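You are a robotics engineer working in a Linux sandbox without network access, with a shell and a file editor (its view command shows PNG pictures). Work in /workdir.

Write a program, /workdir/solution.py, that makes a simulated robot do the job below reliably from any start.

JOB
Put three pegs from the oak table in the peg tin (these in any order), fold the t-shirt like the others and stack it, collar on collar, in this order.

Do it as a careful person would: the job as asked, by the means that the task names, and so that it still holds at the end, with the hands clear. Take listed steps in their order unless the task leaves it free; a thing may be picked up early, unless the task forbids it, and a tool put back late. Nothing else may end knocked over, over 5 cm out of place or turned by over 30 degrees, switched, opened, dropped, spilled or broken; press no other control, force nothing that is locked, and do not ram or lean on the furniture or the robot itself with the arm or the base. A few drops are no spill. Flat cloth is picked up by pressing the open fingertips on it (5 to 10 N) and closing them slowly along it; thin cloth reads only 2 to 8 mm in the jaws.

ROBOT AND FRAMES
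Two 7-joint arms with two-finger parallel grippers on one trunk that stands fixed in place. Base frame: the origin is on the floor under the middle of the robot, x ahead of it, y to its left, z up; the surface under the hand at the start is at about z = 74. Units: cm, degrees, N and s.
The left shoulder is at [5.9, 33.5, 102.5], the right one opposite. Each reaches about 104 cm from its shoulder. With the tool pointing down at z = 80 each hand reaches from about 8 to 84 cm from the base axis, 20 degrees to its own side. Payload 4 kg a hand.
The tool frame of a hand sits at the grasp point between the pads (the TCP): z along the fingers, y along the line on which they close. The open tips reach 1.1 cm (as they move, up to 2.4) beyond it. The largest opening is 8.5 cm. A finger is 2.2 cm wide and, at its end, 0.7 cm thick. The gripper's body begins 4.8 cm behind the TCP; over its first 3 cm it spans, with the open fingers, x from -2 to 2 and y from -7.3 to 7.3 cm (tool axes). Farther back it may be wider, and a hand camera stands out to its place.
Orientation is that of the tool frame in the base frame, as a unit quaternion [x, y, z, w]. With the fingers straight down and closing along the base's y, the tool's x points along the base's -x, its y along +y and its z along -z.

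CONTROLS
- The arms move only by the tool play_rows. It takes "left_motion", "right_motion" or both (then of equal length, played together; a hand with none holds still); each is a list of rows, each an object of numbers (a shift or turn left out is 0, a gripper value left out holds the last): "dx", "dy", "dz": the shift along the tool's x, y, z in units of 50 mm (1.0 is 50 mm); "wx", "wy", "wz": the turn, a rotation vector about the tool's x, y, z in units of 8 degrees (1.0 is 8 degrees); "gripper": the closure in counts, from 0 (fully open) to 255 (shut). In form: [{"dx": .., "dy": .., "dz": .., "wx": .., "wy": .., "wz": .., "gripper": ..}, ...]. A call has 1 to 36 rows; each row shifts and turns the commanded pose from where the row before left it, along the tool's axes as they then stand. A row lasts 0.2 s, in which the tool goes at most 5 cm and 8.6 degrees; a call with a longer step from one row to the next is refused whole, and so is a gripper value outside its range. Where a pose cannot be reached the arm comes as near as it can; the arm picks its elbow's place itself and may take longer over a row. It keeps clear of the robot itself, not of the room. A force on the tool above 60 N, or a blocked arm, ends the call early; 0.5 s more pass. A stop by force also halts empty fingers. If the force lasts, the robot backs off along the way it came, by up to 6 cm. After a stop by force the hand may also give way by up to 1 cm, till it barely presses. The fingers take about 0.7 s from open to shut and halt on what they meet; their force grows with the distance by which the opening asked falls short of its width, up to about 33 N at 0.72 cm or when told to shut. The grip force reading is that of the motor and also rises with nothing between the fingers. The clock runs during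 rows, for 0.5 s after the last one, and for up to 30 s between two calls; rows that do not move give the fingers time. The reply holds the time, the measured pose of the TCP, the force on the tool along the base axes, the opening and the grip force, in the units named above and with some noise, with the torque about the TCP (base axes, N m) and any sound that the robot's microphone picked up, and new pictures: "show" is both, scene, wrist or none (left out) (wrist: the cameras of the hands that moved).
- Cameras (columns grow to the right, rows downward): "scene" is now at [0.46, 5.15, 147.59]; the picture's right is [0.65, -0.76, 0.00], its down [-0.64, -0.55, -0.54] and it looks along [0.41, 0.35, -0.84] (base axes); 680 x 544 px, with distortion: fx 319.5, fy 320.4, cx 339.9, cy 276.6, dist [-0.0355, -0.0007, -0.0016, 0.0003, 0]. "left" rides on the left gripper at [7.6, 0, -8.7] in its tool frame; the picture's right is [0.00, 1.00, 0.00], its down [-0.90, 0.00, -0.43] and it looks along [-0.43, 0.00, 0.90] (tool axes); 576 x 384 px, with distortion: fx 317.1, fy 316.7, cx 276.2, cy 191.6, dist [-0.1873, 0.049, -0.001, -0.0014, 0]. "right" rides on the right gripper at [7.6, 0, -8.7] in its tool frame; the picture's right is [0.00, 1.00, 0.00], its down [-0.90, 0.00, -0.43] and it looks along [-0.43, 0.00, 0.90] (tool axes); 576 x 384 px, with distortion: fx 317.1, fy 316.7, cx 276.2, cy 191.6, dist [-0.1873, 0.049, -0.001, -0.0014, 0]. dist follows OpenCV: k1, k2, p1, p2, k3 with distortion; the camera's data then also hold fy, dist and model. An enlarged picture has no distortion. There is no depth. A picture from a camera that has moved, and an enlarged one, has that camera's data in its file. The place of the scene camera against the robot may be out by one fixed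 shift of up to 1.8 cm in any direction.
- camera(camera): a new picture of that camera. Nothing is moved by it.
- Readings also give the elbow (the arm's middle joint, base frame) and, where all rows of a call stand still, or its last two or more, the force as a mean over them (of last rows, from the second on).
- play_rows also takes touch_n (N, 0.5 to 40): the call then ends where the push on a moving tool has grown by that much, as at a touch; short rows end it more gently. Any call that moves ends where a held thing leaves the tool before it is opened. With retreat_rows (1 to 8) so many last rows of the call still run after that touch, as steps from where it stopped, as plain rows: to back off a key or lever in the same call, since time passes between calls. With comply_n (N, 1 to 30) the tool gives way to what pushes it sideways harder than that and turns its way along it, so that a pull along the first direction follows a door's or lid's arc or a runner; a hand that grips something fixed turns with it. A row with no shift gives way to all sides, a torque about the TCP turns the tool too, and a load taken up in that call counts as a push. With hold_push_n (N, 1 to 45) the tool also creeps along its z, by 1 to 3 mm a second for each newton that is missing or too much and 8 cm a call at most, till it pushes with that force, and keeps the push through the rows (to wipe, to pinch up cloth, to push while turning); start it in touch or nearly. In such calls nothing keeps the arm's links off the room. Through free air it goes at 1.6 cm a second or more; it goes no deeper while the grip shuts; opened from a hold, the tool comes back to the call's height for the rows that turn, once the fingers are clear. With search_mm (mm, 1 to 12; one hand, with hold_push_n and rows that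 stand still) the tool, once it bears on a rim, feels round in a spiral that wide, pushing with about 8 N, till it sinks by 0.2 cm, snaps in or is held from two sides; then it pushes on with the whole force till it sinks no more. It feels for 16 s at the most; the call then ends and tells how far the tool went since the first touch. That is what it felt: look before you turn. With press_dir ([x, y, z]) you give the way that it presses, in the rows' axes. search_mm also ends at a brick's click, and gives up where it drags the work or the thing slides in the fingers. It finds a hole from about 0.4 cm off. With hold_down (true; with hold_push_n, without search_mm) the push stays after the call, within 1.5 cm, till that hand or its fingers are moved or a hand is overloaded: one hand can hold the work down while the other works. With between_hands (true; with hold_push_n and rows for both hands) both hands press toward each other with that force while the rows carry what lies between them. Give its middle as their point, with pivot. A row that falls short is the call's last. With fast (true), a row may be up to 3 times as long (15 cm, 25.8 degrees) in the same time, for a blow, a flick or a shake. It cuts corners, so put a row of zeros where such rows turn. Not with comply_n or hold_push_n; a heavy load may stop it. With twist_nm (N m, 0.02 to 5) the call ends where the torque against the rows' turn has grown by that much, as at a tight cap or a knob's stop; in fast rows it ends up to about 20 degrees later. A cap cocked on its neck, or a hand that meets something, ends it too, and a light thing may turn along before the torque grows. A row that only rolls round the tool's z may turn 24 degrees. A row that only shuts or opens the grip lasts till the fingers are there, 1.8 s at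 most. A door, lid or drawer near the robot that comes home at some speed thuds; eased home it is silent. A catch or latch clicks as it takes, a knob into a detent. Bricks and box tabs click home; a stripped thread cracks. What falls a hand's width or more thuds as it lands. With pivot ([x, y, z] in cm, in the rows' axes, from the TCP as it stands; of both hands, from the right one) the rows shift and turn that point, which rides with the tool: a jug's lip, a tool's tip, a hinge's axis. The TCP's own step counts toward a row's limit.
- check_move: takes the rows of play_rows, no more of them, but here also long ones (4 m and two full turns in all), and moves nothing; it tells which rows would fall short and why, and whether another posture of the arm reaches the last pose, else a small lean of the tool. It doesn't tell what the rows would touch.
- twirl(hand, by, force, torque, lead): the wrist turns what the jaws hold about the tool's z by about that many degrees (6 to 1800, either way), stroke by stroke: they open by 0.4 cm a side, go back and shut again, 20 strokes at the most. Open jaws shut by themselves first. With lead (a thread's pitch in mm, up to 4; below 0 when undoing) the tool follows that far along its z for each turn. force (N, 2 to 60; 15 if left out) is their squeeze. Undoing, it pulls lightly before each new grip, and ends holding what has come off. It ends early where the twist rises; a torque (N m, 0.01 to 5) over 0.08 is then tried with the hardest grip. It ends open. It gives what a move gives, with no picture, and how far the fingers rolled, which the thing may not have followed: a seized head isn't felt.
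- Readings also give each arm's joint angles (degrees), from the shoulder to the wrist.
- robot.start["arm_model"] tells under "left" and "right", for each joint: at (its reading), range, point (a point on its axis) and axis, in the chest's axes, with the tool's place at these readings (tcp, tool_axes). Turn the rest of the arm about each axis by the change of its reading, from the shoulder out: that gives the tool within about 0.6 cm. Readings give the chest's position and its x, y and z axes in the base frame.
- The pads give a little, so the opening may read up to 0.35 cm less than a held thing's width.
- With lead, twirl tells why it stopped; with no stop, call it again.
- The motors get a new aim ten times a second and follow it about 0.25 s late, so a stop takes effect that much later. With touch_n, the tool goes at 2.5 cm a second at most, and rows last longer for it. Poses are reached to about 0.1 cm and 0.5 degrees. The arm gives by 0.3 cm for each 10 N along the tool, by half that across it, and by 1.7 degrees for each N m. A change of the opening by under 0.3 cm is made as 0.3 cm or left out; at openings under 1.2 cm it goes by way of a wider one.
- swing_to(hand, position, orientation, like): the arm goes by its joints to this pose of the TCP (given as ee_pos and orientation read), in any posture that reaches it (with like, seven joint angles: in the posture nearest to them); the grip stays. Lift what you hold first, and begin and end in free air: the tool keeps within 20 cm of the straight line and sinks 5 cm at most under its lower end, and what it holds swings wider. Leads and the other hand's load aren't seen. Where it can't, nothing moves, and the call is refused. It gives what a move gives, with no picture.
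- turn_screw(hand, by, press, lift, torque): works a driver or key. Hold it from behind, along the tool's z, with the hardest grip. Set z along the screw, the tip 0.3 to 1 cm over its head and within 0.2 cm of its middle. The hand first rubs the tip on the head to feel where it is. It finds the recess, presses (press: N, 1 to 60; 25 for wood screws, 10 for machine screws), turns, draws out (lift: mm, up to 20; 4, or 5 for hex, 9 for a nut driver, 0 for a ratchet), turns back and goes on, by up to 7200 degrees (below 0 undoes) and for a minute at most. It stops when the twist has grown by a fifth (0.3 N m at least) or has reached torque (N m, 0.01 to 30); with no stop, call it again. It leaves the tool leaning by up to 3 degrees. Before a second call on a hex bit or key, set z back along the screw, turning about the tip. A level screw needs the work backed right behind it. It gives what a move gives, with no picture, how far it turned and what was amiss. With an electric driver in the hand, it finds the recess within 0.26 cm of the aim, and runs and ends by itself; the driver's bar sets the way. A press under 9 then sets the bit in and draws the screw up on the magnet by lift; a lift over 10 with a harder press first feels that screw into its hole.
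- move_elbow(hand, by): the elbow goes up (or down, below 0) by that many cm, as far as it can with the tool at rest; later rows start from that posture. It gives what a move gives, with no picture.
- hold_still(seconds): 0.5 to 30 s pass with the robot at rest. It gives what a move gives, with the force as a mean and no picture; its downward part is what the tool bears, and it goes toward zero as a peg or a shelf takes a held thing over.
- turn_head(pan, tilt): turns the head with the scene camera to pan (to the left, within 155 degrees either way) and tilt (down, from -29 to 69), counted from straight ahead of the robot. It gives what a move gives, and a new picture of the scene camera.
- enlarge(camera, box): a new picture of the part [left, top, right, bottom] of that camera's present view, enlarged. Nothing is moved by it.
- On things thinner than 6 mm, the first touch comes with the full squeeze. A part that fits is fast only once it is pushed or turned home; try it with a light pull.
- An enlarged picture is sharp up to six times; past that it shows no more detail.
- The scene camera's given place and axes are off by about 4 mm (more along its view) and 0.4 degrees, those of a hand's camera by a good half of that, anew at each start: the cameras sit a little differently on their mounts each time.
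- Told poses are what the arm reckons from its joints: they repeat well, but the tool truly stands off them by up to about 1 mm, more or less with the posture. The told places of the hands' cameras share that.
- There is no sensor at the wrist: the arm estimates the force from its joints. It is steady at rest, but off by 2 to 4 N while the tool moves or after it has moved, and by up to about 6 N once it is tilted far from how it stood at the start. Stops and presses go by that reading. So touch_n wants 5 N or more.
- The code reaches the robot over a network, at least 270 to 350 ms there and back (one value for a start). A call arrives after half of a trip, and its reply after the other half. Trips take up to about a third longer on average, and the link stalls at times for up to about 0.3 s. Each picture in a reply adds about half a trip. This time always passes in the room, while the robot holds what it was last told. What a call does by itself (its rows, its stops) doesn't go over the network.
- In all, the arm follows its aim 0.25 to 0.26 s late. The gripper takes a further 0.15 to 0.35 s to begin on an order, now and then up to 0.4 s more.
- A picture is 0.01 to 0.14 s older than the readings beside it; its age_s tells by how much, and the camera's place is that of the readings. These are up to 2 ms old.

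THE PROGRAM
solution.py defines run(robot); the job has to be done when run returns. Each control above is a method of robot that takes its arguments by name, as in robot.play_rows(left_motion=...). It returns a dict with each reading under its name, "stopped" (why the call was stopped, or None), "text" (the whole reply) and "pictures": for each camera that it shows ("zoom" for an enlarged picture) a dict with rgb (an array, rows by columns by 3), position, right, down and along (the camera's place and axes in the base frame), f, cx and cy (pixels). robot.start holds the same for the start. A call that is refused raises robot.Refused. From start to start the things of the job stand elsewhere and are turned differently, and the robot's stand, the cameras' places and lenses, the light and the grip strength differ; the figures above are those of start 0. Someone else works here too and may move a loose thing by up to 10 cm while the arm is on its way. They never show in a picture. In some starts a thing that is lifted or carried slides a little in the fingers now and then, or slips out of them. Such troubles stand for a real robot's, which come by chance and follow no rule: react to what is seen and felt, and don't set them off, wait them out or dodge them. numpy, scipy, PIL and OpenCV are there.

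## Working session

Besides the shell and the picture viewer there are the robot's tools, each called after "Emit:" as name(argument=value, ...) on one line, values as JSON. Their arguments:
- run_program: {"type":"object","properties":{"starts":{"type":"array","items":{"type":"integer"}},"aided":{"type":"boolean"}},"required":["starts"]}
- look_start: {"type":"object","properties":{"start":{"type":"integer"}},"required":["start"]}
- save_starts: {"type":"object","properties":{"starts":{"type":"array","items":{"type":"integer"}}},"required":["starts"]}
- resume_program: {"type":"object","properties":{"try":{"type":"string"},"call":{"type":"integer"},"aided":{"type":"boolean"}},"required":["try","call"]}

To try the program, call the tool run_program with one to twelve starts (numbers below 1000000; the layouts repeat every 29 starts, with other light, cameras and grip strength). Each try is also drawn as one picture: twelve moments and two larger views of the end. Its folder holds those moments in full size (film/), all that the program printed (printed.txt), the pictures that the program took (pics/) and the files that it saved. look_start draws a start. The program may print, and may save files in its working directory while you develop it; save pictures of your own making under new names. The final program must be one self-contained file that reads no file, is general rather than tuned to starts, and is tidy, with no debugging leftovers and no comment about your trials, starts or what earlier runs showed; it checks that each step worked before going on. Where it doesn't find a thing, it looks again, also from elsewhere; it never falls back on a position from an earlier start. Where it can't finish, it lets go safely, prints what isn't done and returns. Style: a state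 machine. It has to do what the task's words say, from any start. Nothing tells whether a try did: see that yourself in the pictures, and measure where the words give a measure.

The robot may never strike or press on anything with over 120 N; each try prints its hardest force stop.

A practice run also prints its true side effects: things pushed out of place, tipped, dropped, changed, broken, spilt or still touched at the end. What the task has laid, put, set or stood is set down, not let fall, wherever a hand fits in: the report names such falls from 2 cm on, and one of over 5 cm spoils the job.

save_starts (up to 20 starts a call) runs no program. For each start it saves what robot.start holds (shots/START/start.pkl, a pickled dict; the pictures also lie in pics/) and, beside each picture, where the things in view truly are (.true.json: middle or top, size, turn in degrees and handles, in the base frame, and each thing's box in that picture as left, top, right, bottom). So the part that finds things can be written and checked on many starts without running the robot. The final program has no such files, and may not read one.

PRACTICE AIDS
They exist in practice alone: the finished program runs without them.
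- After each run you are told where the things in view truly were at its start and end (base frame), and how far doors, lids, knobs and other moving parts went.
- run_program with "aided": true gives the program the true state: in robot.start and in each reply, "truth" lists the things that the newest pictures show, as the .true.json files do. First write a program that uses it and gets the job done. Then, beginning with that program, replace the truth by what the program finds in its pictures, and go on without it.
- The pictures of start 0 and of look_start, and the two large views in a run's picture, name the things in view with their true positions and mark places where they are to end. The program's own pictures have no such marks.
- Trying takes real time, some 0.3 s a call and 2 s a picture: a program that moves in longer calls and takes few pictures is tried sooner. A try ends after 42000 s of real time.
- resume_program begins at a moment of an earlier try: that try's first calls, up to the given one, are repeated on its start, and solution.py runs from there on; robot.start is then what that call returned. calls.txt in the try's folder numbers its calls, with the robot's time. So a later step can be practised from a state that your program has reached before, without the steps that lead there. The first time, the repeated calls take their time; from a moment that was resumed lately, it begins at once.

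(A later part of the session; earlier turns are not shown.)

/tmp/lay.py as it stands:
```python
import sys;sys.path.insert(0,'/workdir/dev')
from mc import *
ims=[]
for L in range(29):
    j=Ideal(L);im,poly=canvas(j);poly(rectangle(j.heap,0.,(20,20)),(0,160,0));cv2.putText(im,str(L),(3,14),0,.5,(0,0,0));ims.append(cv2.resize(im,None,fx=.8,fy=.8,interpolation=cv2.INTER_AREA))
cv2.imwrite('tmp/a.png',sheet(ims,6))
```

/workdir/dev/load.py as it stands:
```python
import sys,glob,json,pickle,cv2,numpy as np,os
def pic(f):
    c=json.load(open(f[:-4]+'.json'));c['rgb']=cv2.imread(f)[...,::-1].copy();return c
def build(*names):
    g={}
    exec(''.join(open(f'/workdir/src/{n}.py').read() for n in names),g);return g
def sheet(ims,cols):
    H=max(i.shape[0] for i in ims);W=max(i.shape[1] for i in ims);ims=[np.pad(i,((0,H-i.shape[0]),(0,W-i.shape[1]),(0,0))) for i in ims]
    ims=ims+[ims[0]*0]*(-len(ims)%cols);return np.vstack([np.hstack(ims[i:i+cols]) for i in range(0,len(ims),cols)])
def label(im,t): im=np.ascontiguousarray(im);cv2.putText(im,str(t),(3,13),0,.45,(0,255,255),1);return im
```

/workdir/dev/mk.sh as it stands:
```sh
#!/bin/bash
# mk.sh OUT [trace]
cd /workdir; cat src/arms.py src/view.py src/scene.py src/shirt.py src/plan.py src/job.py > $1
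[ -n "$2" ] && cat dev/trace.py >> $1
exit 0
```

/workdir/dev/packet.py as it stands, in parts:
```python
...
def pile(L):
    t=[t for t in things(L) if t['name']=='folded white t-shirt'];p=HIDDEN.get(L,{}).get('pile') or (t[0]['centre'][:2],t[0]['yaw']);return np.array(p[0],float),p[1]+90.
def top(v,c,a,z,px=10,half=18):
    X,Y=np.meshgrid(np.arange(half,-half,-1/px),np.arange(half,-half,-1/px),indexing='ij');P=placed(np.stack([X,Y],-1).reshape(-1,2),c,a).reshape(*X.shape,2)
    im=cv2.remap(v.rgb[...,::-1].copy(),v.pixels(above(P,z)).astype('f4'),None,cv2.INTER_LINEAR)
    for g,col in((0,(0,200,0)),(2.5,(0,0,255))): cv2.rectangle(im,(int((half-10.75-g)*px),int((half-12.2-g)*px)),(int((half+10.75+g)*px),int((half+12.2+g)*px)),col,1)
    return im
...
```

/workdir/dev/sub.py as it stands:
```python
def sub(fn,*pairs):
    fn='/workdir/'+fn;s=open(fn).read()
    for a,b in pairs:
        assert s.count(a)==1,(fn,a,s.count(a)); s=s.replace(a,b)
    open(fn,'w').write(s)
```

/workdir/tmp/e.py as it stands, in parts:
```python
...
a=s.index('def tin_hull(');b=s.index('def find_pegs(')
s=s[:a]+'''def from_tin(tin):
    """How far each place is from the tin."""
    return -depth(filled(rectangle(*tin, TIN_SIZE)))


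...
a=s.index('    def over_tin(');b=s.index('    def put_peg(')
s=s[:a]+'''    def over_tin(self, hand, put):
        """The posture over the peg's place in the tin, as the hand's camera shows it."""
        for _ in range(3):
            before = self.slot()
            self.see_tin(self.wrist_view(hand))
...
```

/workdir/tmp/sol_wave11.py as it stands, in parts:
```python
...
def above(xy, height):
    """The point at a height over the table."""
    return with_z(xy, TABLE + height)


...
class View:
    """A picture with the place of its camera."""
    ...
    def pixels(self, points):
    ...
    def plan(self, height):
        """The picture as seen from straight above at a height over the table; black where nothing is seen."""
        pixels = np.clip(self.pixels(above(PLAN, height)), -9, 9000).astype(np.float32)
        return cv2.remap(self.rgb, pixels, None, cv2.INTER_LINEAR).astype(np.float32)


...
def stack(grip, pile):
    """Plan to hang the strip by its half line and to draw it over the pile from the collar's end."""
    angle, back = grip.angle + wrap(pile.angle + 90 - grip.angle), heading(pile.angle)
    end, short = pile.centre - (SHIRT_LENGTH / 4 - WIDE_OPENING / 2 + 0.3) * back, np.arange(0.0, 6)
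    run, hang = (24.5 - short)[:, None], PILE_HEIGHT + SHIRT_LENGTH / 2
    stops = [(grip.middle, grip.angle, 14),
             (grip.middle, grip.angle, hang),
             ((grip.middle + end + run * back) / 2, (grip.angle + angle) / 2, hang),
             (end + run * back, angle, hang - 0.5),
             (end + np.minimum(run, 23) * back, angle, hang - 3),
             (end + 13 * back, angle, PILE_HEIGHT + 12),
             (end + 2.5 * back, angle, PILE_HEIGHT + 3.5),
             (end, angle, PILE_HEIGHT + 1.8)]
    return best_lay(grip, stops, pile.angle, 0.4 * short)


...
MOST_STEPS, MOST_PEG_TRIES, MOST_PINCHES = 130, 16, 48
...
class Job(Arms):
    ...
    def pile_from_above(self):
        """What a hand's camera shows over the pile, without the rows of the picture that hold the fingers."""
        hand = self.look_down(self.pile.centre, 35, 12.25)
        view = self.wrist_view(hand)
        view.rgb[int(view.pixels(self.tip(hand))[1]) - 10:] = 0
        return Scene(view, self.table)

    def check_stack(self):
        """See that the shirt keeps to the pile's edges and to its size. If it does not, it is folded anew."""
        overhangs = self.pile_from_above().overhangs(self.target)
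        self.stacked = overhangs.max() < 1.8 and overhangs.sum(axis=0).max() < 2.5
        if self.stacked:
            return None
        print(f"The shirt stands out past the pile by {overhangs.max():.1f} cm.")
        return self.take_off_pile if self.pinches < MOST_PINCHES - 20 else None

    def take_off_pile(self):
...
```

View /workdir/tmp/a.png

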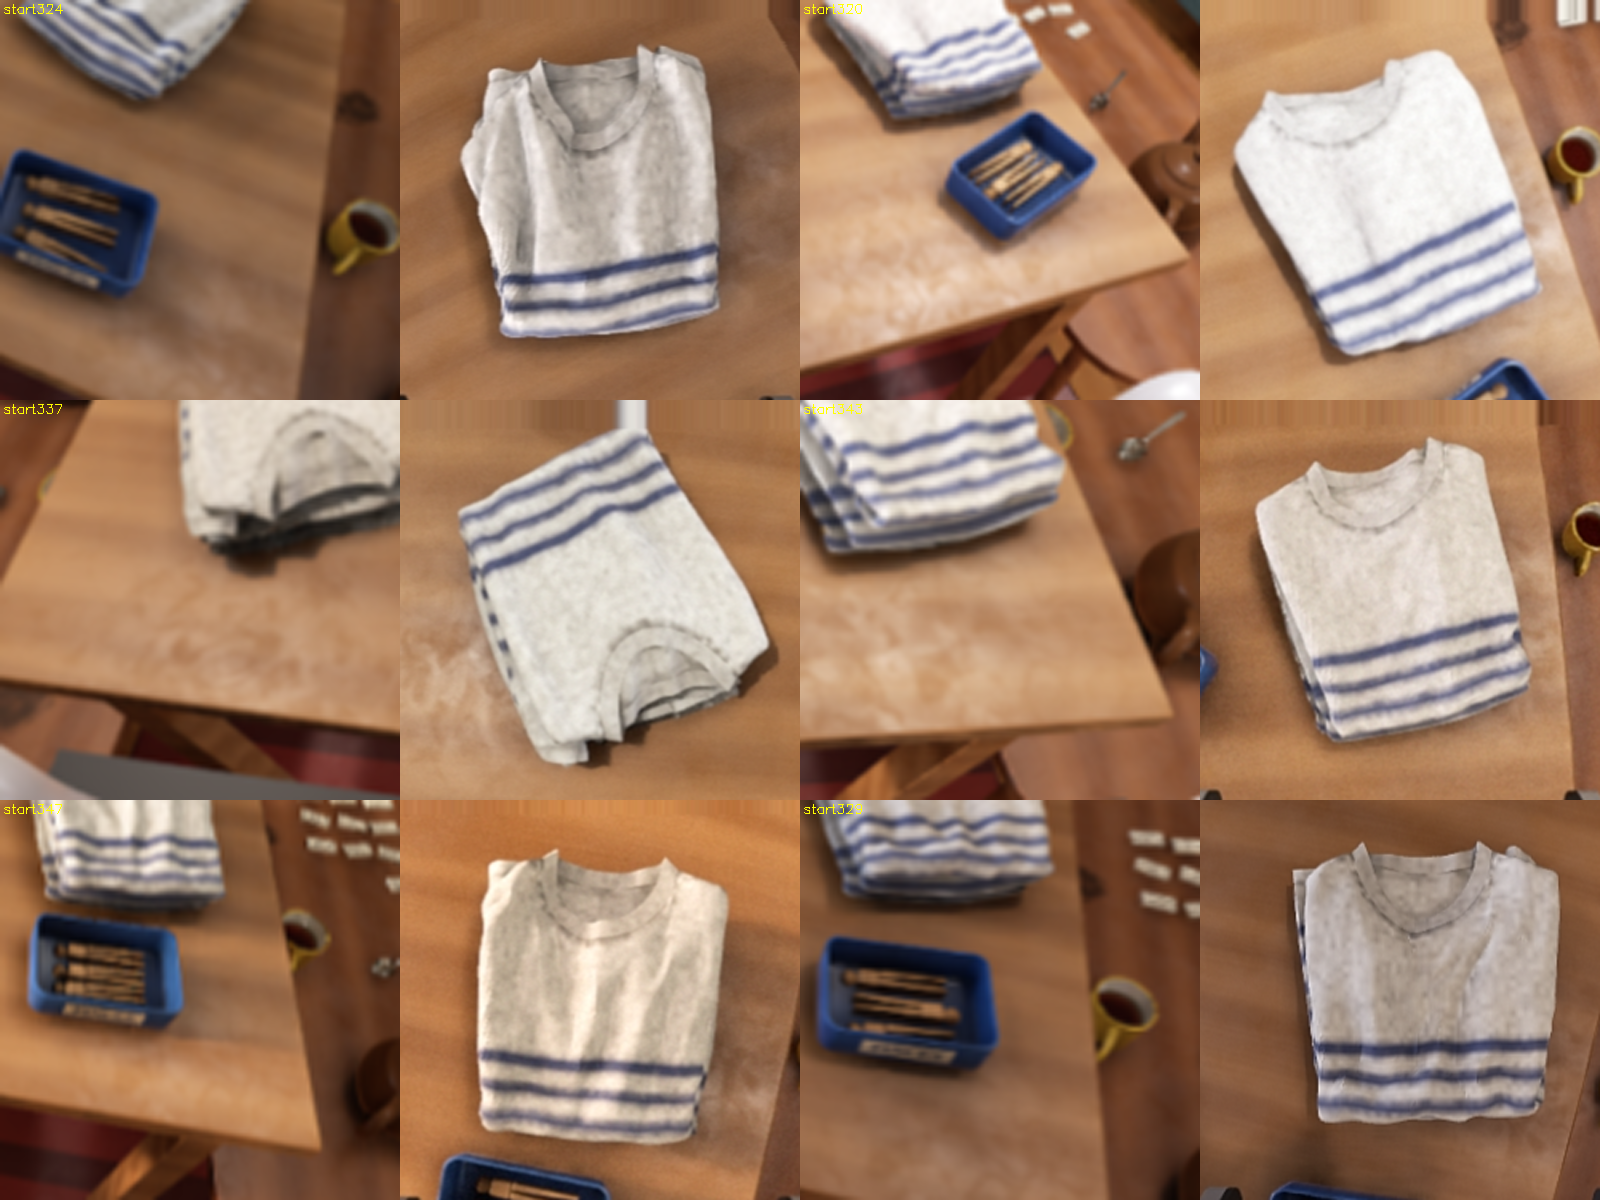

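Emit:
run_program(starts=[328,332,335,338,345,349,353,358,366,370])

```text
start 328: the program ran to its end; ended at 367 s after 131 calls; force stops 0; side effects: none; picture: runs/030_start328/film.png
truly, at the start (base frame, cm): peg middle [39.5, -18.8, 74.8], turned -175.0 degrees; dolly tin top [65.4, -25.3, 74.4], turned 167.0 degrees; peg middle [27.5, -23.4, 74.8], turned -39.0 degrees; peg middle [61.8, 20.3, 74.8], turned -114.0 degrees; white t-shirt middle [54.2, 0.9, 77.3], its own corners (two of the hem, then the upper outer ends) [[51.1, 1.6, 77.3], [54.1, -2.6, 74.1], [56.2, 7.1, 74.1], [59.5, -10.1, 74.1]], the middle of its top edge [59.4, -0.8, 74.1], 18% lying open; folded white t-shirt middle [58.7, -46.0, 77.1], turned -94.0 degrees; peg tin middle [65.4, -25.3, 76.2], turned 167.0 degrees; folded white t-shirt middle [59.6, -46.1, 75.0], turned -97.0 degrees
truly, at the end (base frame, cm): peg middle [65.8, -22.7, 75.2], turned 165.0 degrees; dolly tin top [65.4, -24.9, 74.4], turned 166.0 degrees; peg middle [64.3, -26.9, 75.2], turned 165.0 degrees; peg middle [65.4, -24.9, 75.2], turned 167.0 degrees; white t-shirt middle [58.4, -46.2, 79.4], its own corners (two of the hem, then the upper outer ends) [[71.8, -38.7, 79.1], [70.2, -47.4, 78.8], [62.9, -42.9, 78.8], [62.7, -48.1, 79.8]], the middle of its top edge [69.2, -47.9, 79.3], 27% lying open

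start 332: the program ran to its end; ended at 437 s after 153 calls; force stops 0; side effects: none; picture: runs/030_start332/film.png
truly, at the start (base frame, cm): peg middle [35.4, 15.7, 74.8], turned 100.0 degrees; dolly tin top [34.1, -14.4, 74.4], turned -60.0 degrees; peg middle [53.1, 28.4, 74.8], turned -128.0 degrees; peg middle [53.0, -9.5, 74.8], turned -173.0 degrees; white t-shirt middle [52.2, 11.6, 77.3], its own corners (two of the hem, then the upper outer ends) [[49.2, 12.5, 77.3], [51.9, 8.2, 74.1], [54.6, 17.7, 74.1], [56.9, 0.4, 74.1]], the middle of its top edge [57.4, 9.6, 74.1], 18% lying open; peg tin middle [34.1, -14.4, 76.2], turned -60.0 degrees; folded white t-shirt middle [56.8, -31.3, 77.1], turned -87.0 degrees; folded white t-shirt middle [57.9, -30.6, 75.0], turned -89.0 degrees
truly, at the end (base frame, cm): peg middle [36.3, -13.0, 75.2], turned 121.0 degrees; dolly tin top [34.3, -14.3, 74.4], turned -60.0 degrees; peg middle [32.1, -14.3, 75.2], turned 120.0 degrees; peg middle [34.1, -13.6, 75.2], turned 120.0 degrees; white t-shirt middle [57.0, -31.3, 79.6], its own corners (two of the hem, then the upper outer ends) [[68.6, -27.4, 78.9], [70.2, -37.2, 79.1], [60.9, -30.1, 81.1], [60.2, -30.8, 79.5]], the middle of its top edge [68.2, -31.1, 79.1], 26% lying open

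start 335: the program ran to its end; ended at 446 s after 157 calls; force stops 0; side effects: none; picture: runs/030_start335/film.png
truly, at the start (base frame, cm): peg middle [29.5, -3.0, 74.8], turned -142.0 degrees; dolly tin top [31.2, -23.8, 74.4], turned -98.0 degrees; peg middle [48.3, -13.4, 74.8], turned 93.0 degrees; peg middle [47.0, 28.9, 74.8], turned -153.0 degrees; white t-shirt middle [50.5, 8.8, 77.3], its own corners (two of the hem, then the upper outer ends) [[47.5, 9.7, 77.3], [50.2, 5.4, 74.1], [53.0, 14.8, 74.1], [55.0, -2.5, 74.1]], the middle of its top edge [55.6, 6.7, 74.1], 18% lying open; folded white t-shirt middle [56.0, -33.1, 77.1], turned -102.0 degrees; folded white t-shirt middle [57.0, -33.4, 75.0], turned -105.0 degrees; peg tin middle [31.2, -23.8, 76.2], turned -98.0 degrees
truly, at the end (base frame, cm): peg middle [33.0, -23.2, 75.2], turned 81.0 degrees; dolly tin top [30.6, -23.7, 74.4], turned -97.0 degrees; peg middle [27.7, -22.7, 75.2], turned 83.0 degrees; peg middle [30.4, -23.8, 75.2], turned -96.0 degrees; white t-shirt middle [55.9, -32.9, 79.4], its own corners (two of the hem, then the upper outer ends) [[68.2, -32.1, 79.6], [67.1, -37.7, 79.2], [61.7, -32.2, 78.8], [58.4, -37.3, 79.4]], the middle of its top edge [67.2, -35.4, 79.3], 25% lying open

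start 338: the program ran to its end; ended at 460 s after 159 calls; force stops 0; side effects: none; picture: runs/030_start338/film.png
truly, at the start (base frame, cm): peg middle [59.2, 37.3, 74.8], turned 76.0 degrees; dolly tin top [33.2, -25.5, 74.4], turned -96.0 degrees; peg middle [35.8, -2.1, 74.8], turned 89.0 degrees; peg middle [62.0, -15.6, 74.8], turned 60.0 degrees; white t-shirt middle [53.8, 13.2, 77.3], its own corners (two of the hem, then the upper outer ends) [[50.8, 14.2, 77.3], [53.3, 9.7, 74.1], [56.5, 19.1, 74.1], [57.8, 1.7, 74.1]], the middle of its top edge [58.8, 10.9, 74.1], 18% lying open; folded white t-shirt middle [56.6, -36.7, 77.1], turned -98.0 degrees; folded white t-shirt middle [57.5, -37.1, 75.0], turned -101.0 degrees; peg tin middle [33.2, -25.5, 76.2], turned -96.0 degrees
truly, at the end (base frame, cm): peg middle [35.7, -25.2, 75.2], turned -94.0 degrees; dolly tin top [33.0, -25.5, 74.4], turned -95.0 degrees; peg middle [30.1, -25.1, 75.2], turned -94.0 degrees; peg middle [32.9, -25.0, 75.2], turned 86.0 degrees; white t-shirt middle [56.4, -36.4, 79.6], its own corners (two of the hem, then the upper outer ends) [[68.7, -33.7, 78.8], [66.3, -43.5, 79.9], [61.8, -36.0, 78.7], [60.7, -36.5, 79.0]], the middle of its top edge [67.0, -38.7, 78.8], 27% lying open

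start 345: the program ran to its end; ended at 439 s after 151 calls; force stops 0; side effects: none; picture: runs/030_start345/film.png
truly, at the start (base frame, cm): peg middle [57.6, 54.3, 74.8], turned -27.0 degrees; dolly tin top [32.8, 4.9, 74.4], turned 103.0 degrees; peg middle [47.8, 22.8, 74.8], turned 20.0 degrees; peg middle [38.0, 33.3, 74.8], turned -62.0 degrees; white t-shirt middle [46.9, 42.1, 77.3], its own corners (two of the hem, then the upper outer ends) [[44.1, 43.4, 77.3], [46.1, 38.7, 74.1], [50.3, 47.7, 74.1], [49.7, 30.3, 74.1]], the middle of its top edge [51.7, 39.3, 74.1], 18% lying open; peg tin middle [32.8, 4.9, 76.2], turned 103.0 degrees; folded white t-shirt middle [54.9, -4.3, 77.1], turned -96.0 degrees; folded white t-shirt middle [55.9, -4.5, 75.0], turned -98.0 degrees
truly, at the end (base frame, cm): peg middle [35.3, 5.2, 75.2], turned -76.0 degrees; dolly tin top [32.8, 4.8, 74.4], turned 104.0 degrees; peg middle [30.6, 3.2, 75.2], turned -71.0 degrees; peg middle [32.9, 4.3, 75.2], turned -76.0 degrees; white t-shirt middle [55.1, -5.0, 79.3], its own corners (two of the hem, then the upper outer ends) [[67.8, -0.4, 78.8], [65.7, -10.9, 79.1], [61.7, -1.8, 79.1], [59.1, -6.7, 79.4]], the middle of its top edge [67.2, -5.5, 78.9], 27% lying open

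start 349: the program ran to its end; ended at 453 s after 155 calls; force stops 0; side effects: none; picture: runs/030_start349/film.png
truly, at the start (base frame, cm): peg middle [41.2, 20.7, 74.8], turned 158.0 degrees; dolly tin top [40.9, -53.2, 74.4], turned 109.0 degrees; peg middle [36.6, -6.3, 74.8], turned 41.0 degrees; peg middle [77.8, -23.9, 74.8], turned 144.0 degrees; white t-shirt middle [60.1, -0.7, 77.3], its own corners (two of the hem, then the upper outer ends) [[57.3, 0.7, 77.3], [59.2, -4.0, 74.1], [63.6, 4.8, 74.1], [62.5, -12.6, 74.1]], the middle of its top edge [64.8, -3.6, 74.1], 18% lying open; peg tin middle [40.9, -53.2, 76.2], turned 109.0 degrees; folded white t-shirt middle [64.4, -52.7, 77.1], turned -87.0 degrees
truly, at the end (base frame, cm): peg middle [44.2, -51.8, 75.2], turned -72.0 degrees; dolly tin top [41.4, -53.0, 74.4], turned 109.0 degrees; peg middle [39.1, -54.2, 75.2], turned -67.0 degrees; peg middle [41.5, -52.7, 75.2], turned 109.0 degrees; white t-shirt middle [64.2, -52.6, 79.8], its own corners (two of the hem, then the upper outer ends) [[76.3, -48.7, 78.5], [72.2, -55.0, 79.5], [69.3, -50.6, 80.5], [70.3, -53.6, 81.0]], the middle of its top edge [75.5, -51.7, 79.5], 25% lying open; peg tin middle [41.4, -53.0, 76.2], turned 109.0 degrees

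start 353: the program ran to its end; ended at 1320 s after 434 calls; force stops 0; side effects: none; picture: runs/030_start353/film.png
truly, at the start (base frame, cm): peg middle [66.5, 24.8, 74.8], turned 165.0 degrees; dolly tin top [35.5, 1.0, 74.4], turned -88.0 degrees; peg middle [38.9, 33.4, 74.8], turned 112.0 degrees; peg middle [29.4, 48.8, 74.8], turned -95.0 degrees; white t-shirt middle [50.5, 38.8, 77.3], its own corners (two of the hem, then the upper outer ends) [[47.5, 39.8, 77.3], [50.1, 35.4, 74.1], [53.0, 44.9, 74.1], [55.0, 27.5, 74.1]], the middle of its top edge [55.6, 36.7, 74.1], 18% lying open; peg tin middle [35.5, 1.0, 76.2], turned -88.0 degrees; folded white t-shirt middle [66.1, 1.9, 77.1], turned -109.0 degrees; folded white t-shirt middle [67.1, 2.0, 75.0], turned -112.0 degrees
truly, at the end (base frame, cm): peg middle [37.9, 1.3, 75.2], turned 98.0 degrees; dolly tin top [35.1, 0.9, 74.4], turned -88.0 degrees; peg middle [32.2, 1.4, 75.2], turned 86.0 degrees; peg middle [34.9, 1.2, 75.2], turned 90.0 degrees; white t-shirt middle [66.4, 1.4, 79.7], its own corners (two of the hem, then the upper outer ends) [[80.2, 3.0, 79.4], [74.5, -6.5, 79.2], [74.1, -3.4, 80.3], [70.4, -2.2, 81.0]], the middle of its top edge [77.3, -1.0, 79.5], 27% lying open
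unfold: stopped in row 5 (left hand): the held thing left the tool; the commanded pose is now the measured one
fold_second_side: the second side is out of reach
The shirt stands out past the pile by 2.2 cm.
The shirt stands out past the pile by 2.0 cm.
The shirt stands out past the pile by 2.3 cm.
The shirt stands out past the pile by 2.6 cm.
Not done: the t-shirt is not folded neatly on the pile.

start 358: the program ran to its end; ended at 372 s after 131 calls; force stops 0; side effects: none; picture: runs/030_start358/film.png
truly, at the start (base frame, cm): peg middle [65.7, 50.7, 74.8], turned -165.0 degrees; dolly tin top [50.7, -14.8, 74.4], turned -85.0 degrees; peg middle [67.7, 15.5, 74.8], turned -2.0 degrees; peg middle [45.3, 19.6, 74.8], turned 55.0 degrees; white t-shirt middle [60.5, 28.8, 77.3], its own corners (two of the hem, then the upper outer ends) [[57.5, 29.8, 77.3], [60.1, 25.4, 74.1], [63.0, 34.9, 74.1], [65.0, 17.5, 74.1]], the middle of its top edge [65.6, 26.7, 74.1], 18% lying open
truly, at the end (base frame, cm): peg middle [53.4, -13.8, 75.2], turned 96.0 degrees; dolly tin top [50.6, -14.8, 74.4], turned -85.0 degrees; peg middle [47.8, -14.5, 75.2], turned 97.0 degrees; peg middle [50.8, -15.4, 75.2], turned -83.0 degrees; white t-shirt middle [75.0, -15.6, 79.6], its own corners (two of the hem, then the upper outer ends) [[85.2, -8.0, 79.4], [89.3, -16.4, 79.0], [79.1, -12.6, 79.3], [80.1, -15.5, 79.7]], the middle of its top edge [86.3, -13.5, 79.3], 28% lying open

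start 366: the program ran to its end; ended at 617 s after 214 calls; force stops 0; side effects: none; picture: runs/030_start366/film.png
truly, at the start (base frame, cm): peg middle [75.1, 17.8, 74.8], turned 36.0 degrees; dolly tin top [74.8, 41.7, 74.4], turned 57.0 degrees; peg middle [86.8, -8.1, 74.8], turned -170.0 degrees; peg middle [55.6, -21.2, 74.8], turned -130.0 degrees; white t-shirt middle [64.3, -6.8, 77.3], its own corners (two of the hem, then the upper outer ends) [[67.2, -8.0, 77.3], [65.0, -3.4, 74.1], [61.1, -12.4, 74.1], [61.2, 5.0, 74.1]], the middle of its top edge [59.4, -4.1, 74.1], 18% lying open; folded white t-shirt middle [47.7, 35.6, 77.1], turned 115.0 degrees; folded white t-shirt middle [47.0, 34.7, 75.0], turned 112.0 degrees
truly, at the end (base frame, cm): peg middle [76.7, 40.5, 75.2], turned -123.0 degrees; dolly tin top [74.4, 41.8, 74.4], turned 56.0 degrees; peg middle [71.7, 43.4, 75.2], turned 55.0 degrees; peg middle [74.5, 42.2, 75.2], turned 57.0 degrees; white t-shirt middle [48.8, 36.1, 79.5], its own corners (two of the hem, then the upper outer ends) [[39.9, 25.7, 79.1], [39.9, 33.5, 79.8], [42.7, 33.2, 80.0], [45.9, 33.9, 79.7]], the middle of its top edge [38.5, 31.1, 78.6], 27% lying open
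check_stack: swing_to was refused: it found no way there; nothing moved
The shirt stands out past the pile by 2.0 cm.

start 370: the program ran to its end; ended at 817 s after 283 calls; force stops 0; side effects: none; picture: runs/030_start370/film.png
truly, at the start (base frame, cm): peg middle [74.2, 40.0, 74.8], turned 150.0 degrees; dolly tin top [49.7, 0.3, 74.4], turned 14.0 degrees; peg middle [42.6, 16.9, 74.8], turned -120.0 degrees; peg middle [73.9, 0.4, 74.8], turned 34.0 degrees; white t-shirt middle [65.1, 23.2, 77.3], its own corners (two of the hem, then the upper outer ends) [[62.0, 22.8, 77.3], [66.2, 19.9, 74.1], [65.0, 29.7, 74.1], [73.8, 14.6, 74.1]], the middle of its top edge [70.7, 23.3, 74.1], 18% lying open; peg tin middle [49.7, 0.3, 76.2], turned 14.0 degrees; folded white t-shirt middle [63.8, -27.1, 77.1], turned -93.0 degrees; folded white t-shirt middle [64.7, -27.1, 75.0], turned -96.0 degrees
truly, at the end (base frame, cm): peg middle [50.5, -1.2, 75.2], turned 14.0 degrees; dolly tin top [49.7, 0.6, 74.4], turned 13.0 degrees; peg middle [49.0, 2.7, 75.2], turned -167.0 degrees; peg middle [49.6, 0.6, 75.2], turned -166.0 degrees; white t-shirt middle [64.3, -27.0, 79.3], its own corners (two of the hem, then the upper outer ends) [[76.5, -23.7, 78.8], [75.2, -34.8, 79.3], [71.1, -26.6, 78.6], [67.7, -29.0, 79.2]], the middle of its top edge [75.7, -25.9, 78.9], 27% lying open
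The shirt stands out past the pile by 1.5 cm.
```

```bash
cd /workdir && export OMP_NUM_THREADS=1 OPENBLAS_NUM_THREADS=1 && PX=10 COLS=5 python3 dev/final2.py runs/030_* && cp tmp/a.png tmp/w13.png; cat dev/zooms.py
```

```text
030_start328 pile fit - reference [-0.1 -0. ] 0 | past collar/left 1.0 1.1 fold/right -0.3 0.5 | size diff [0.7 1.6]
030_start332 pile fit - reference [ 0.2 -0.2] 0 | past collar/left 1.2 0.1 fold/right -0.5 0.9 | size diff [0.6 1. ]
030_start335 pile fit - reference [-0.3 -0.1] -1 | past collar/left 1.0 0.7 fold/right -0.2 -0.7 | size diff [0.8 0. ]
030_start338 pile fit - reference [-0.4 -0.2] 0 | past collar/left 0.4 0.6 fold/right -0.1 0.8 | size diff [0.3 1.4]
030_start345 pile fit - reference [ 0.1 -0.4] 1 | past collar/left 1.5 -0.3 fold/right -0.7 1.2 | size diff [0.8 0.9]
030_start349 pile fit - reference [0.3 0.1] 0 | past collar/left 1.1 1.1 fold/right -0.4 0.9 | size diff [0.6 2. ]
030_start353 pile fit - reference [ 0.3 -0.4] 1 | past collar/left 1.5 1.2 fold/right -0.6 2.6 | size diff [0.9 3.8]
030_start358 pile fit - reference [ 2.1 -1.5] 23 | past collar/left 1.6 -0.1 fold/right -0.5 1.5 | size diff [1.1 1.5]
030_start366 pile fit - reference [0.2 0.5] -1 | past collar/left -0.3 0.4 fold/right 0.4 0.7 | size diff [0.2 1.1]
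030_start370 pile fit - reference [0.1 0.2] -1 | past collar/left 1.4 1.1 fold/right -0.5 0.8 | size diff [0.8 1.9]
"""zooms.py RUN [first last]: the head's enlarged pictures of a run, in order."""
from load import *
d=sys.argv[1];a,b=(int(x) for x in sys.argv[2:4]) if len(sys.argv)>2 else (0,9999)
W=int(os.environ.get('W',480))
ims=[]
for f in sorted(glob.glob(d+'/pics/*'+os.environ.get('K','zoom')+'.png')):
    if a<=int(os.path.basename(f)[:3])<=b:
        im=cv2.imread(f);ims.append(label(cv2.resize(im,(W,int(W*im.shape[0]/im.shape[1])),interpolation=cv2.INTER_AREA),os.path.basename(f)))
cv2.imwrite('tmp/a.png',sheet(ims,int(os.environ.get('COLS',4))))
```

View /workdir/tmp/w13.png

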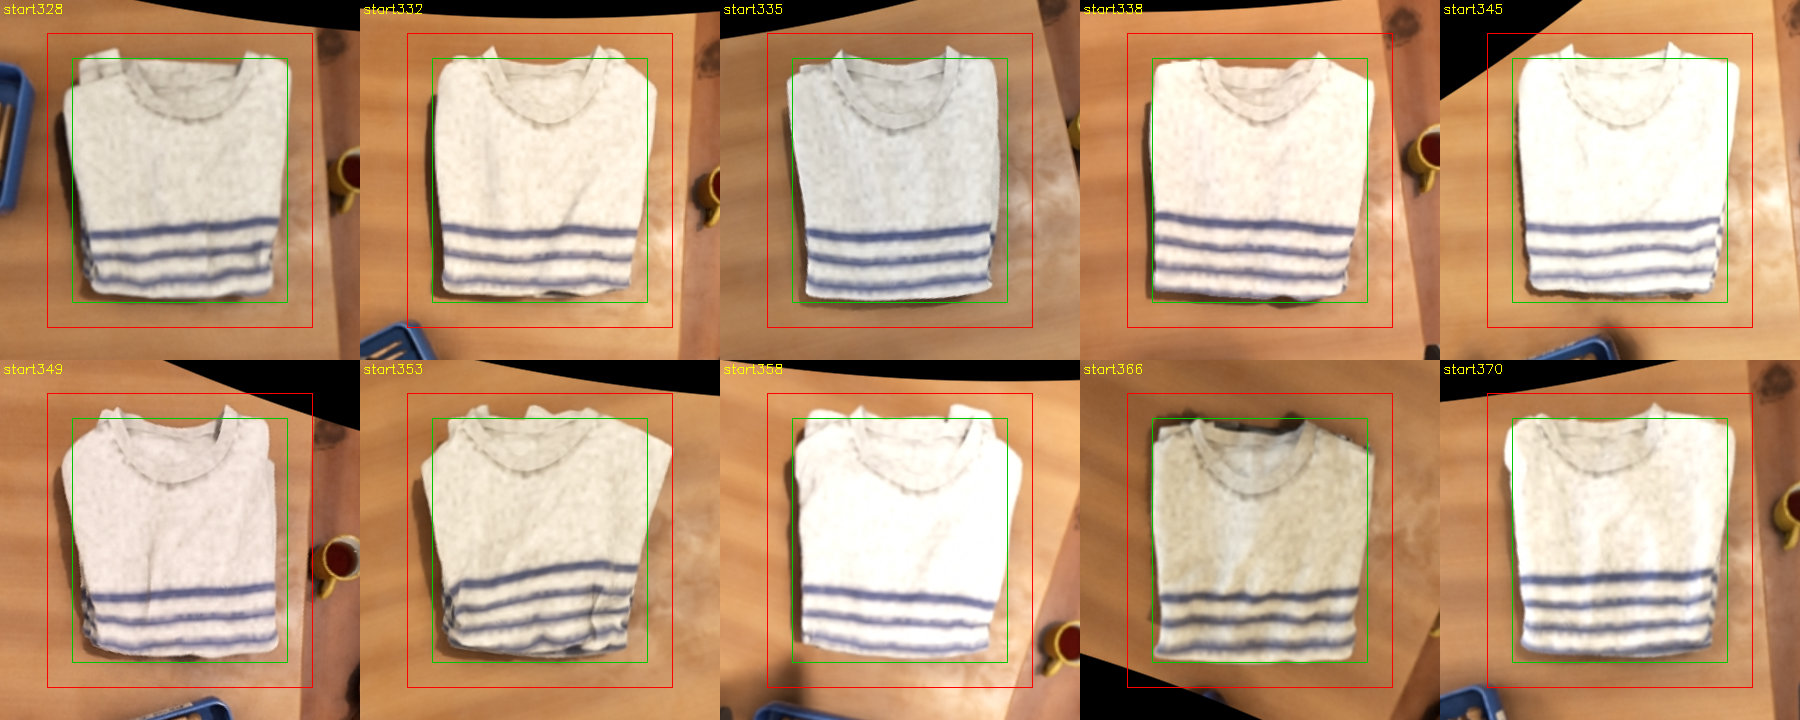

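```bash
cd /workdir && export OMP_NUM_THREADS=1 OPENBLAS_NUM_THREADS=1 && cat > tmp/v.py <<'EOF'
import sys;sys.path.insert(0,'dev')
from load import *
globals().update(build('arms','view'))
import packet
d=sys.argv[1];c,a=packet.pile(int(d.split('start')[1])%29);ims=[]
for f in sorted(glob.glob(d+'/pics/*.png')):
    n=int(os.path.basename(f)[:3])
    if n<int(sys.argv[2]): continue
    v=View(pic(f))
    if f.endswith('zoom.png'):
        X,Y=np.meshgrid(np.arange(100,20,-1/3),np.arange(85,-20,-1/3),indexing='ij')
        im=cv2.remap(v.rgb[...,::-1].copy(),v.pixels(above(np.stack([X,Y],-1),.8)).astype('f4'),None,cv2.INTER_LINEAR)
    elif v.position[2]>114: im=packet.top(v,c,a,5.4,240/36)
    else: continue
    ims.append(label(im,os.path.basename(f)[:-4]))
cv2.imwrite('tmp/a.png',sheet(ims,6));print(len(ims))
EOF
python3 tmp/v.py runs/030_start353 85
```

```text
38
```

View /workdir/tmp/a.png

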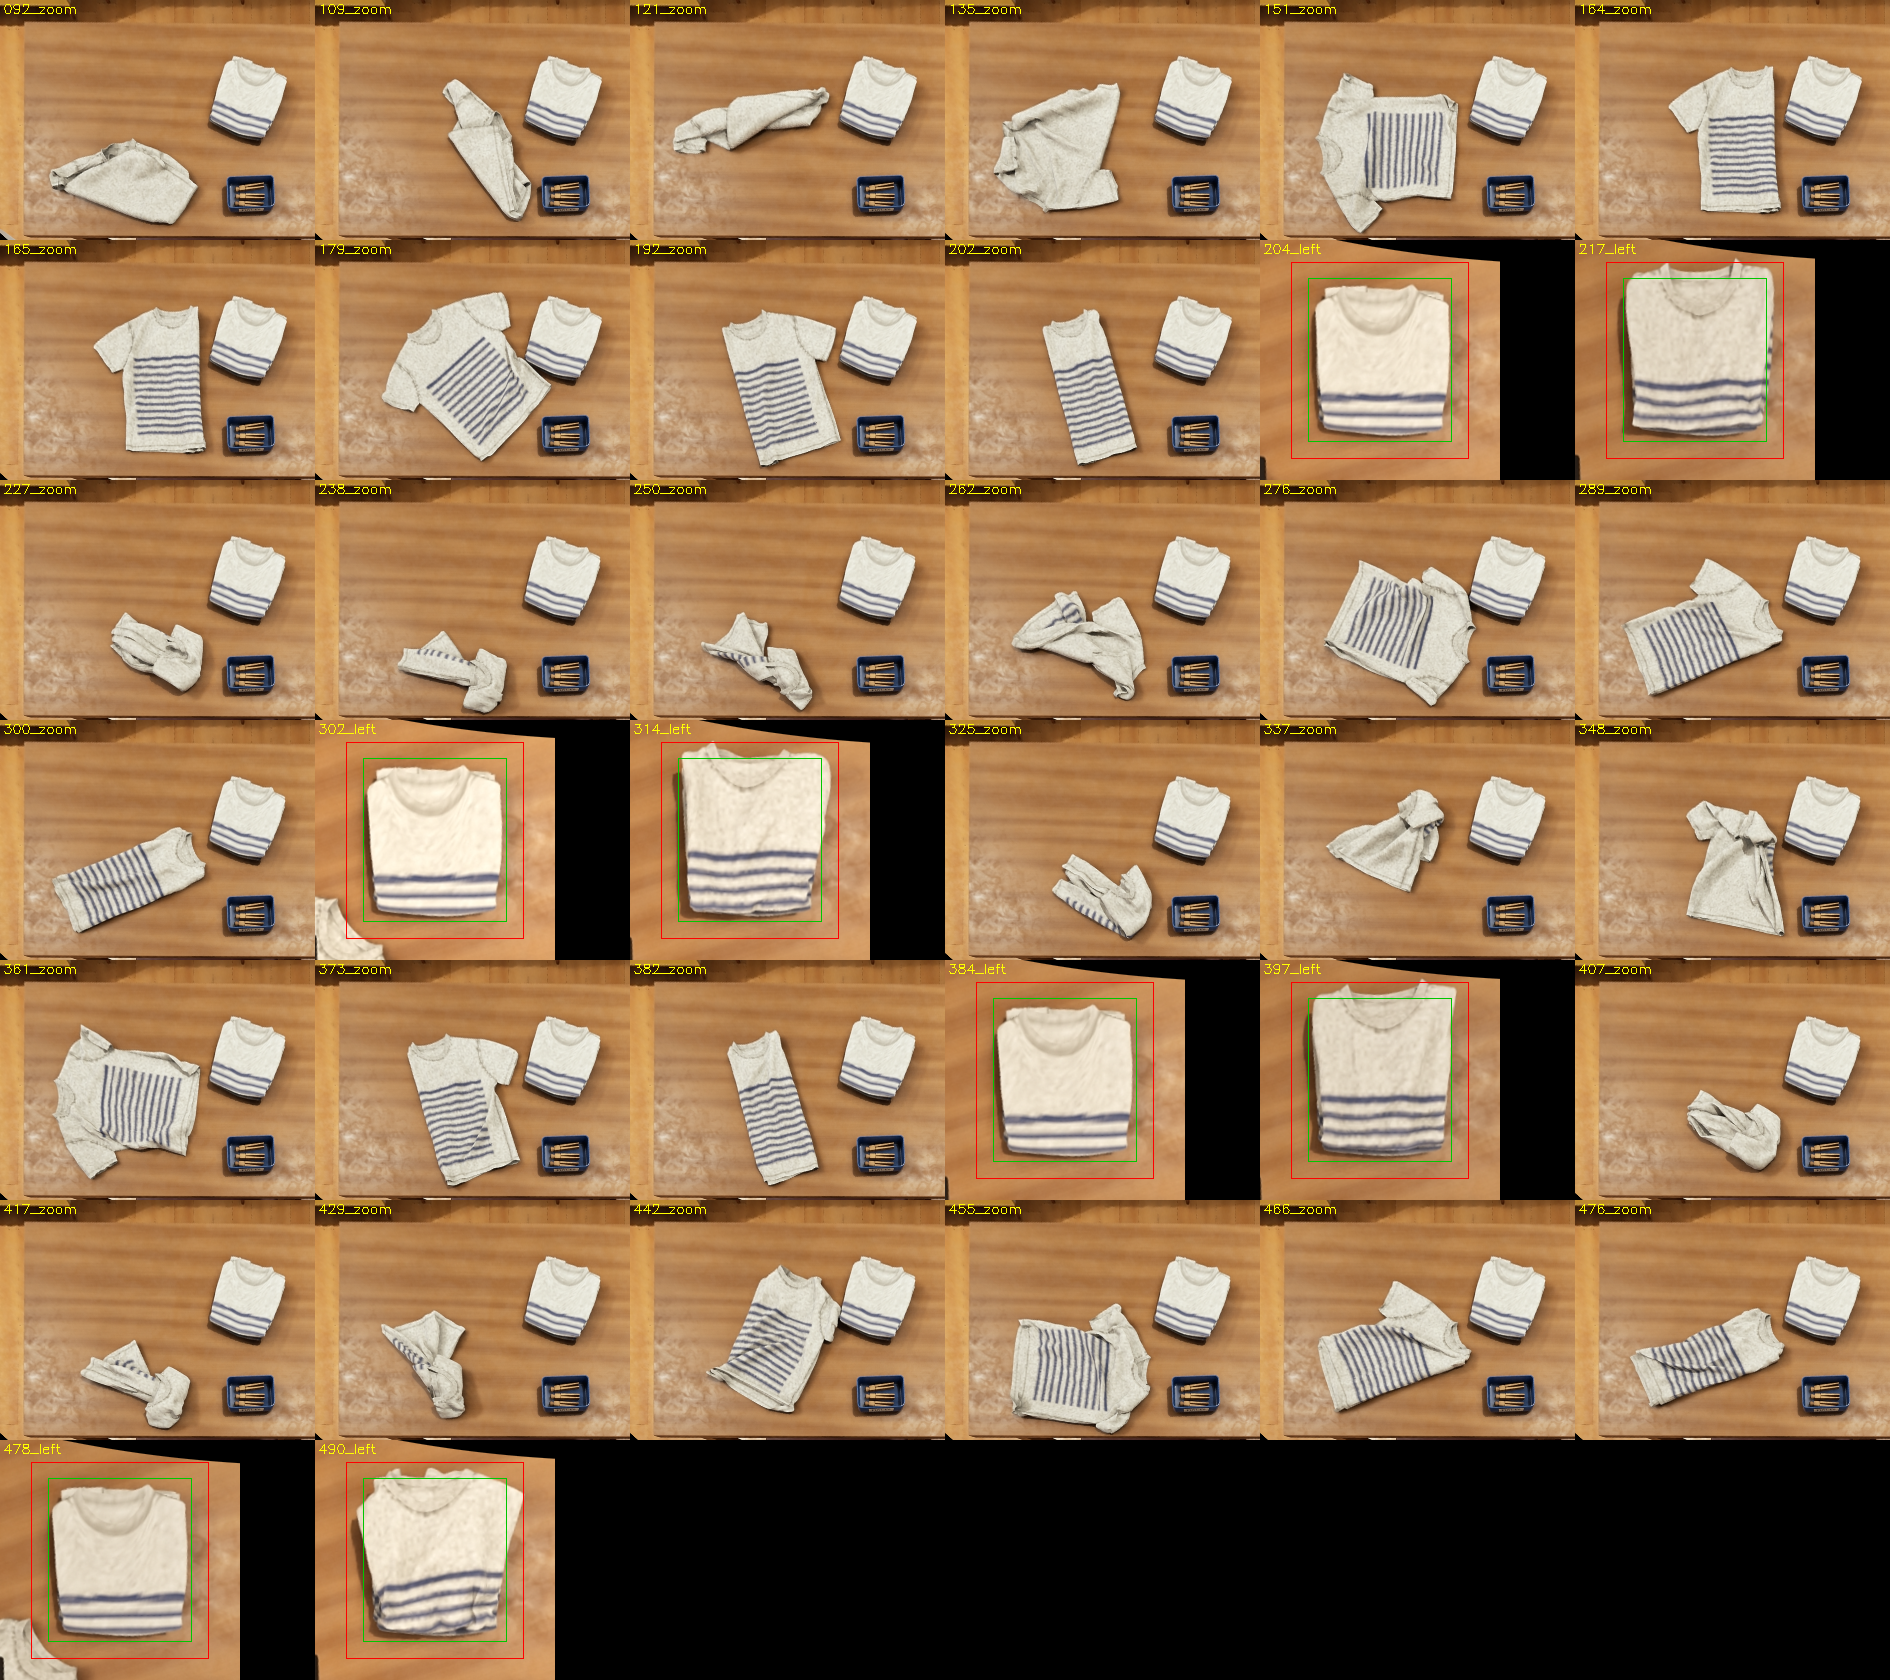

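```bash
cd /workdir && python3 - <<'EOF'
import sys;sys.path.insert(0,'dev')
from sub import sub
sub('src/plan.py',("WIDE_OPENING / 2 + 0.3) * back","WIDE_OPENING / 2 + 0.7) * back"))
sub('src/job.py',('''        """See that the shirt keeps to the pile's edges and to its size. If it does not, it is folded anew."""
        overhangs = self.pile_from_above().overhangs(self.target)
        self.stacked = overhangs.max() < 1.8 and overhangs.sum(axis=0).max() < 2.5
''','''        """See that the shirt keeps to the pile's edges and to its size. If it does not, it is folded anew.

        The fewer pinches are left for that, the more of the 2.5 cm that a neat pile allows is used.
        """
        overhangs = self.pile_from_above().overhangs(self.target)
        allowed = np.interp(self.pinches, [10, MOST_PINCHES - 24], [1.8, 2.4])
        self.stacked = overhangs.max() < allowed and overhangs.sum(axis=0).max() < 2.5
'''))
EOF
dev/mk.sh solution.py && awk 'length>120' solution.py; diff tmp/sol_wave11.py solution.py; python3 -c "import solution" && mkdir -p old14 && cp src/*.py old14/ && cp solution.py tmp/sol_wave14.py
```

```text
1064c1064
<     end, short = pile.centre - (SHIRT_LENGTH / 4 - WIDE_OPENING / 2 + 0.3) * back, np.arange(0.0, 6)
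---
>     end, short = pile.centre - (SHIRT_LENGTH / 4 - WIDE_OPENING / 2 + 0.7) * back, np.arange(0.0, 6)
1743c1743,1746
<         """See that the shirt keeps to the pile's edges and to its size. If it does not, it is folded anew."""
---
>         """See that the shirt keeps to the pile's edges and to its size. If it does not, it is folded anew.
> 
>         The fewer pinches are left for that, the more of the 2.5 cm that a neat pile allows is used.
>         """
1745c1748,1749
<         self.stacked = overhangs.max() < 1.8 and overhangs.sum(axis=0).max() < 2.5
---
>         allowed = np.interp(self.pinches, [10, MOST_PINCHES - 24], [1.8, 2.4])
>         self.stacked = overhangs.max() < allowed and overhangs.sum(axis=0).max() < 2.5
```

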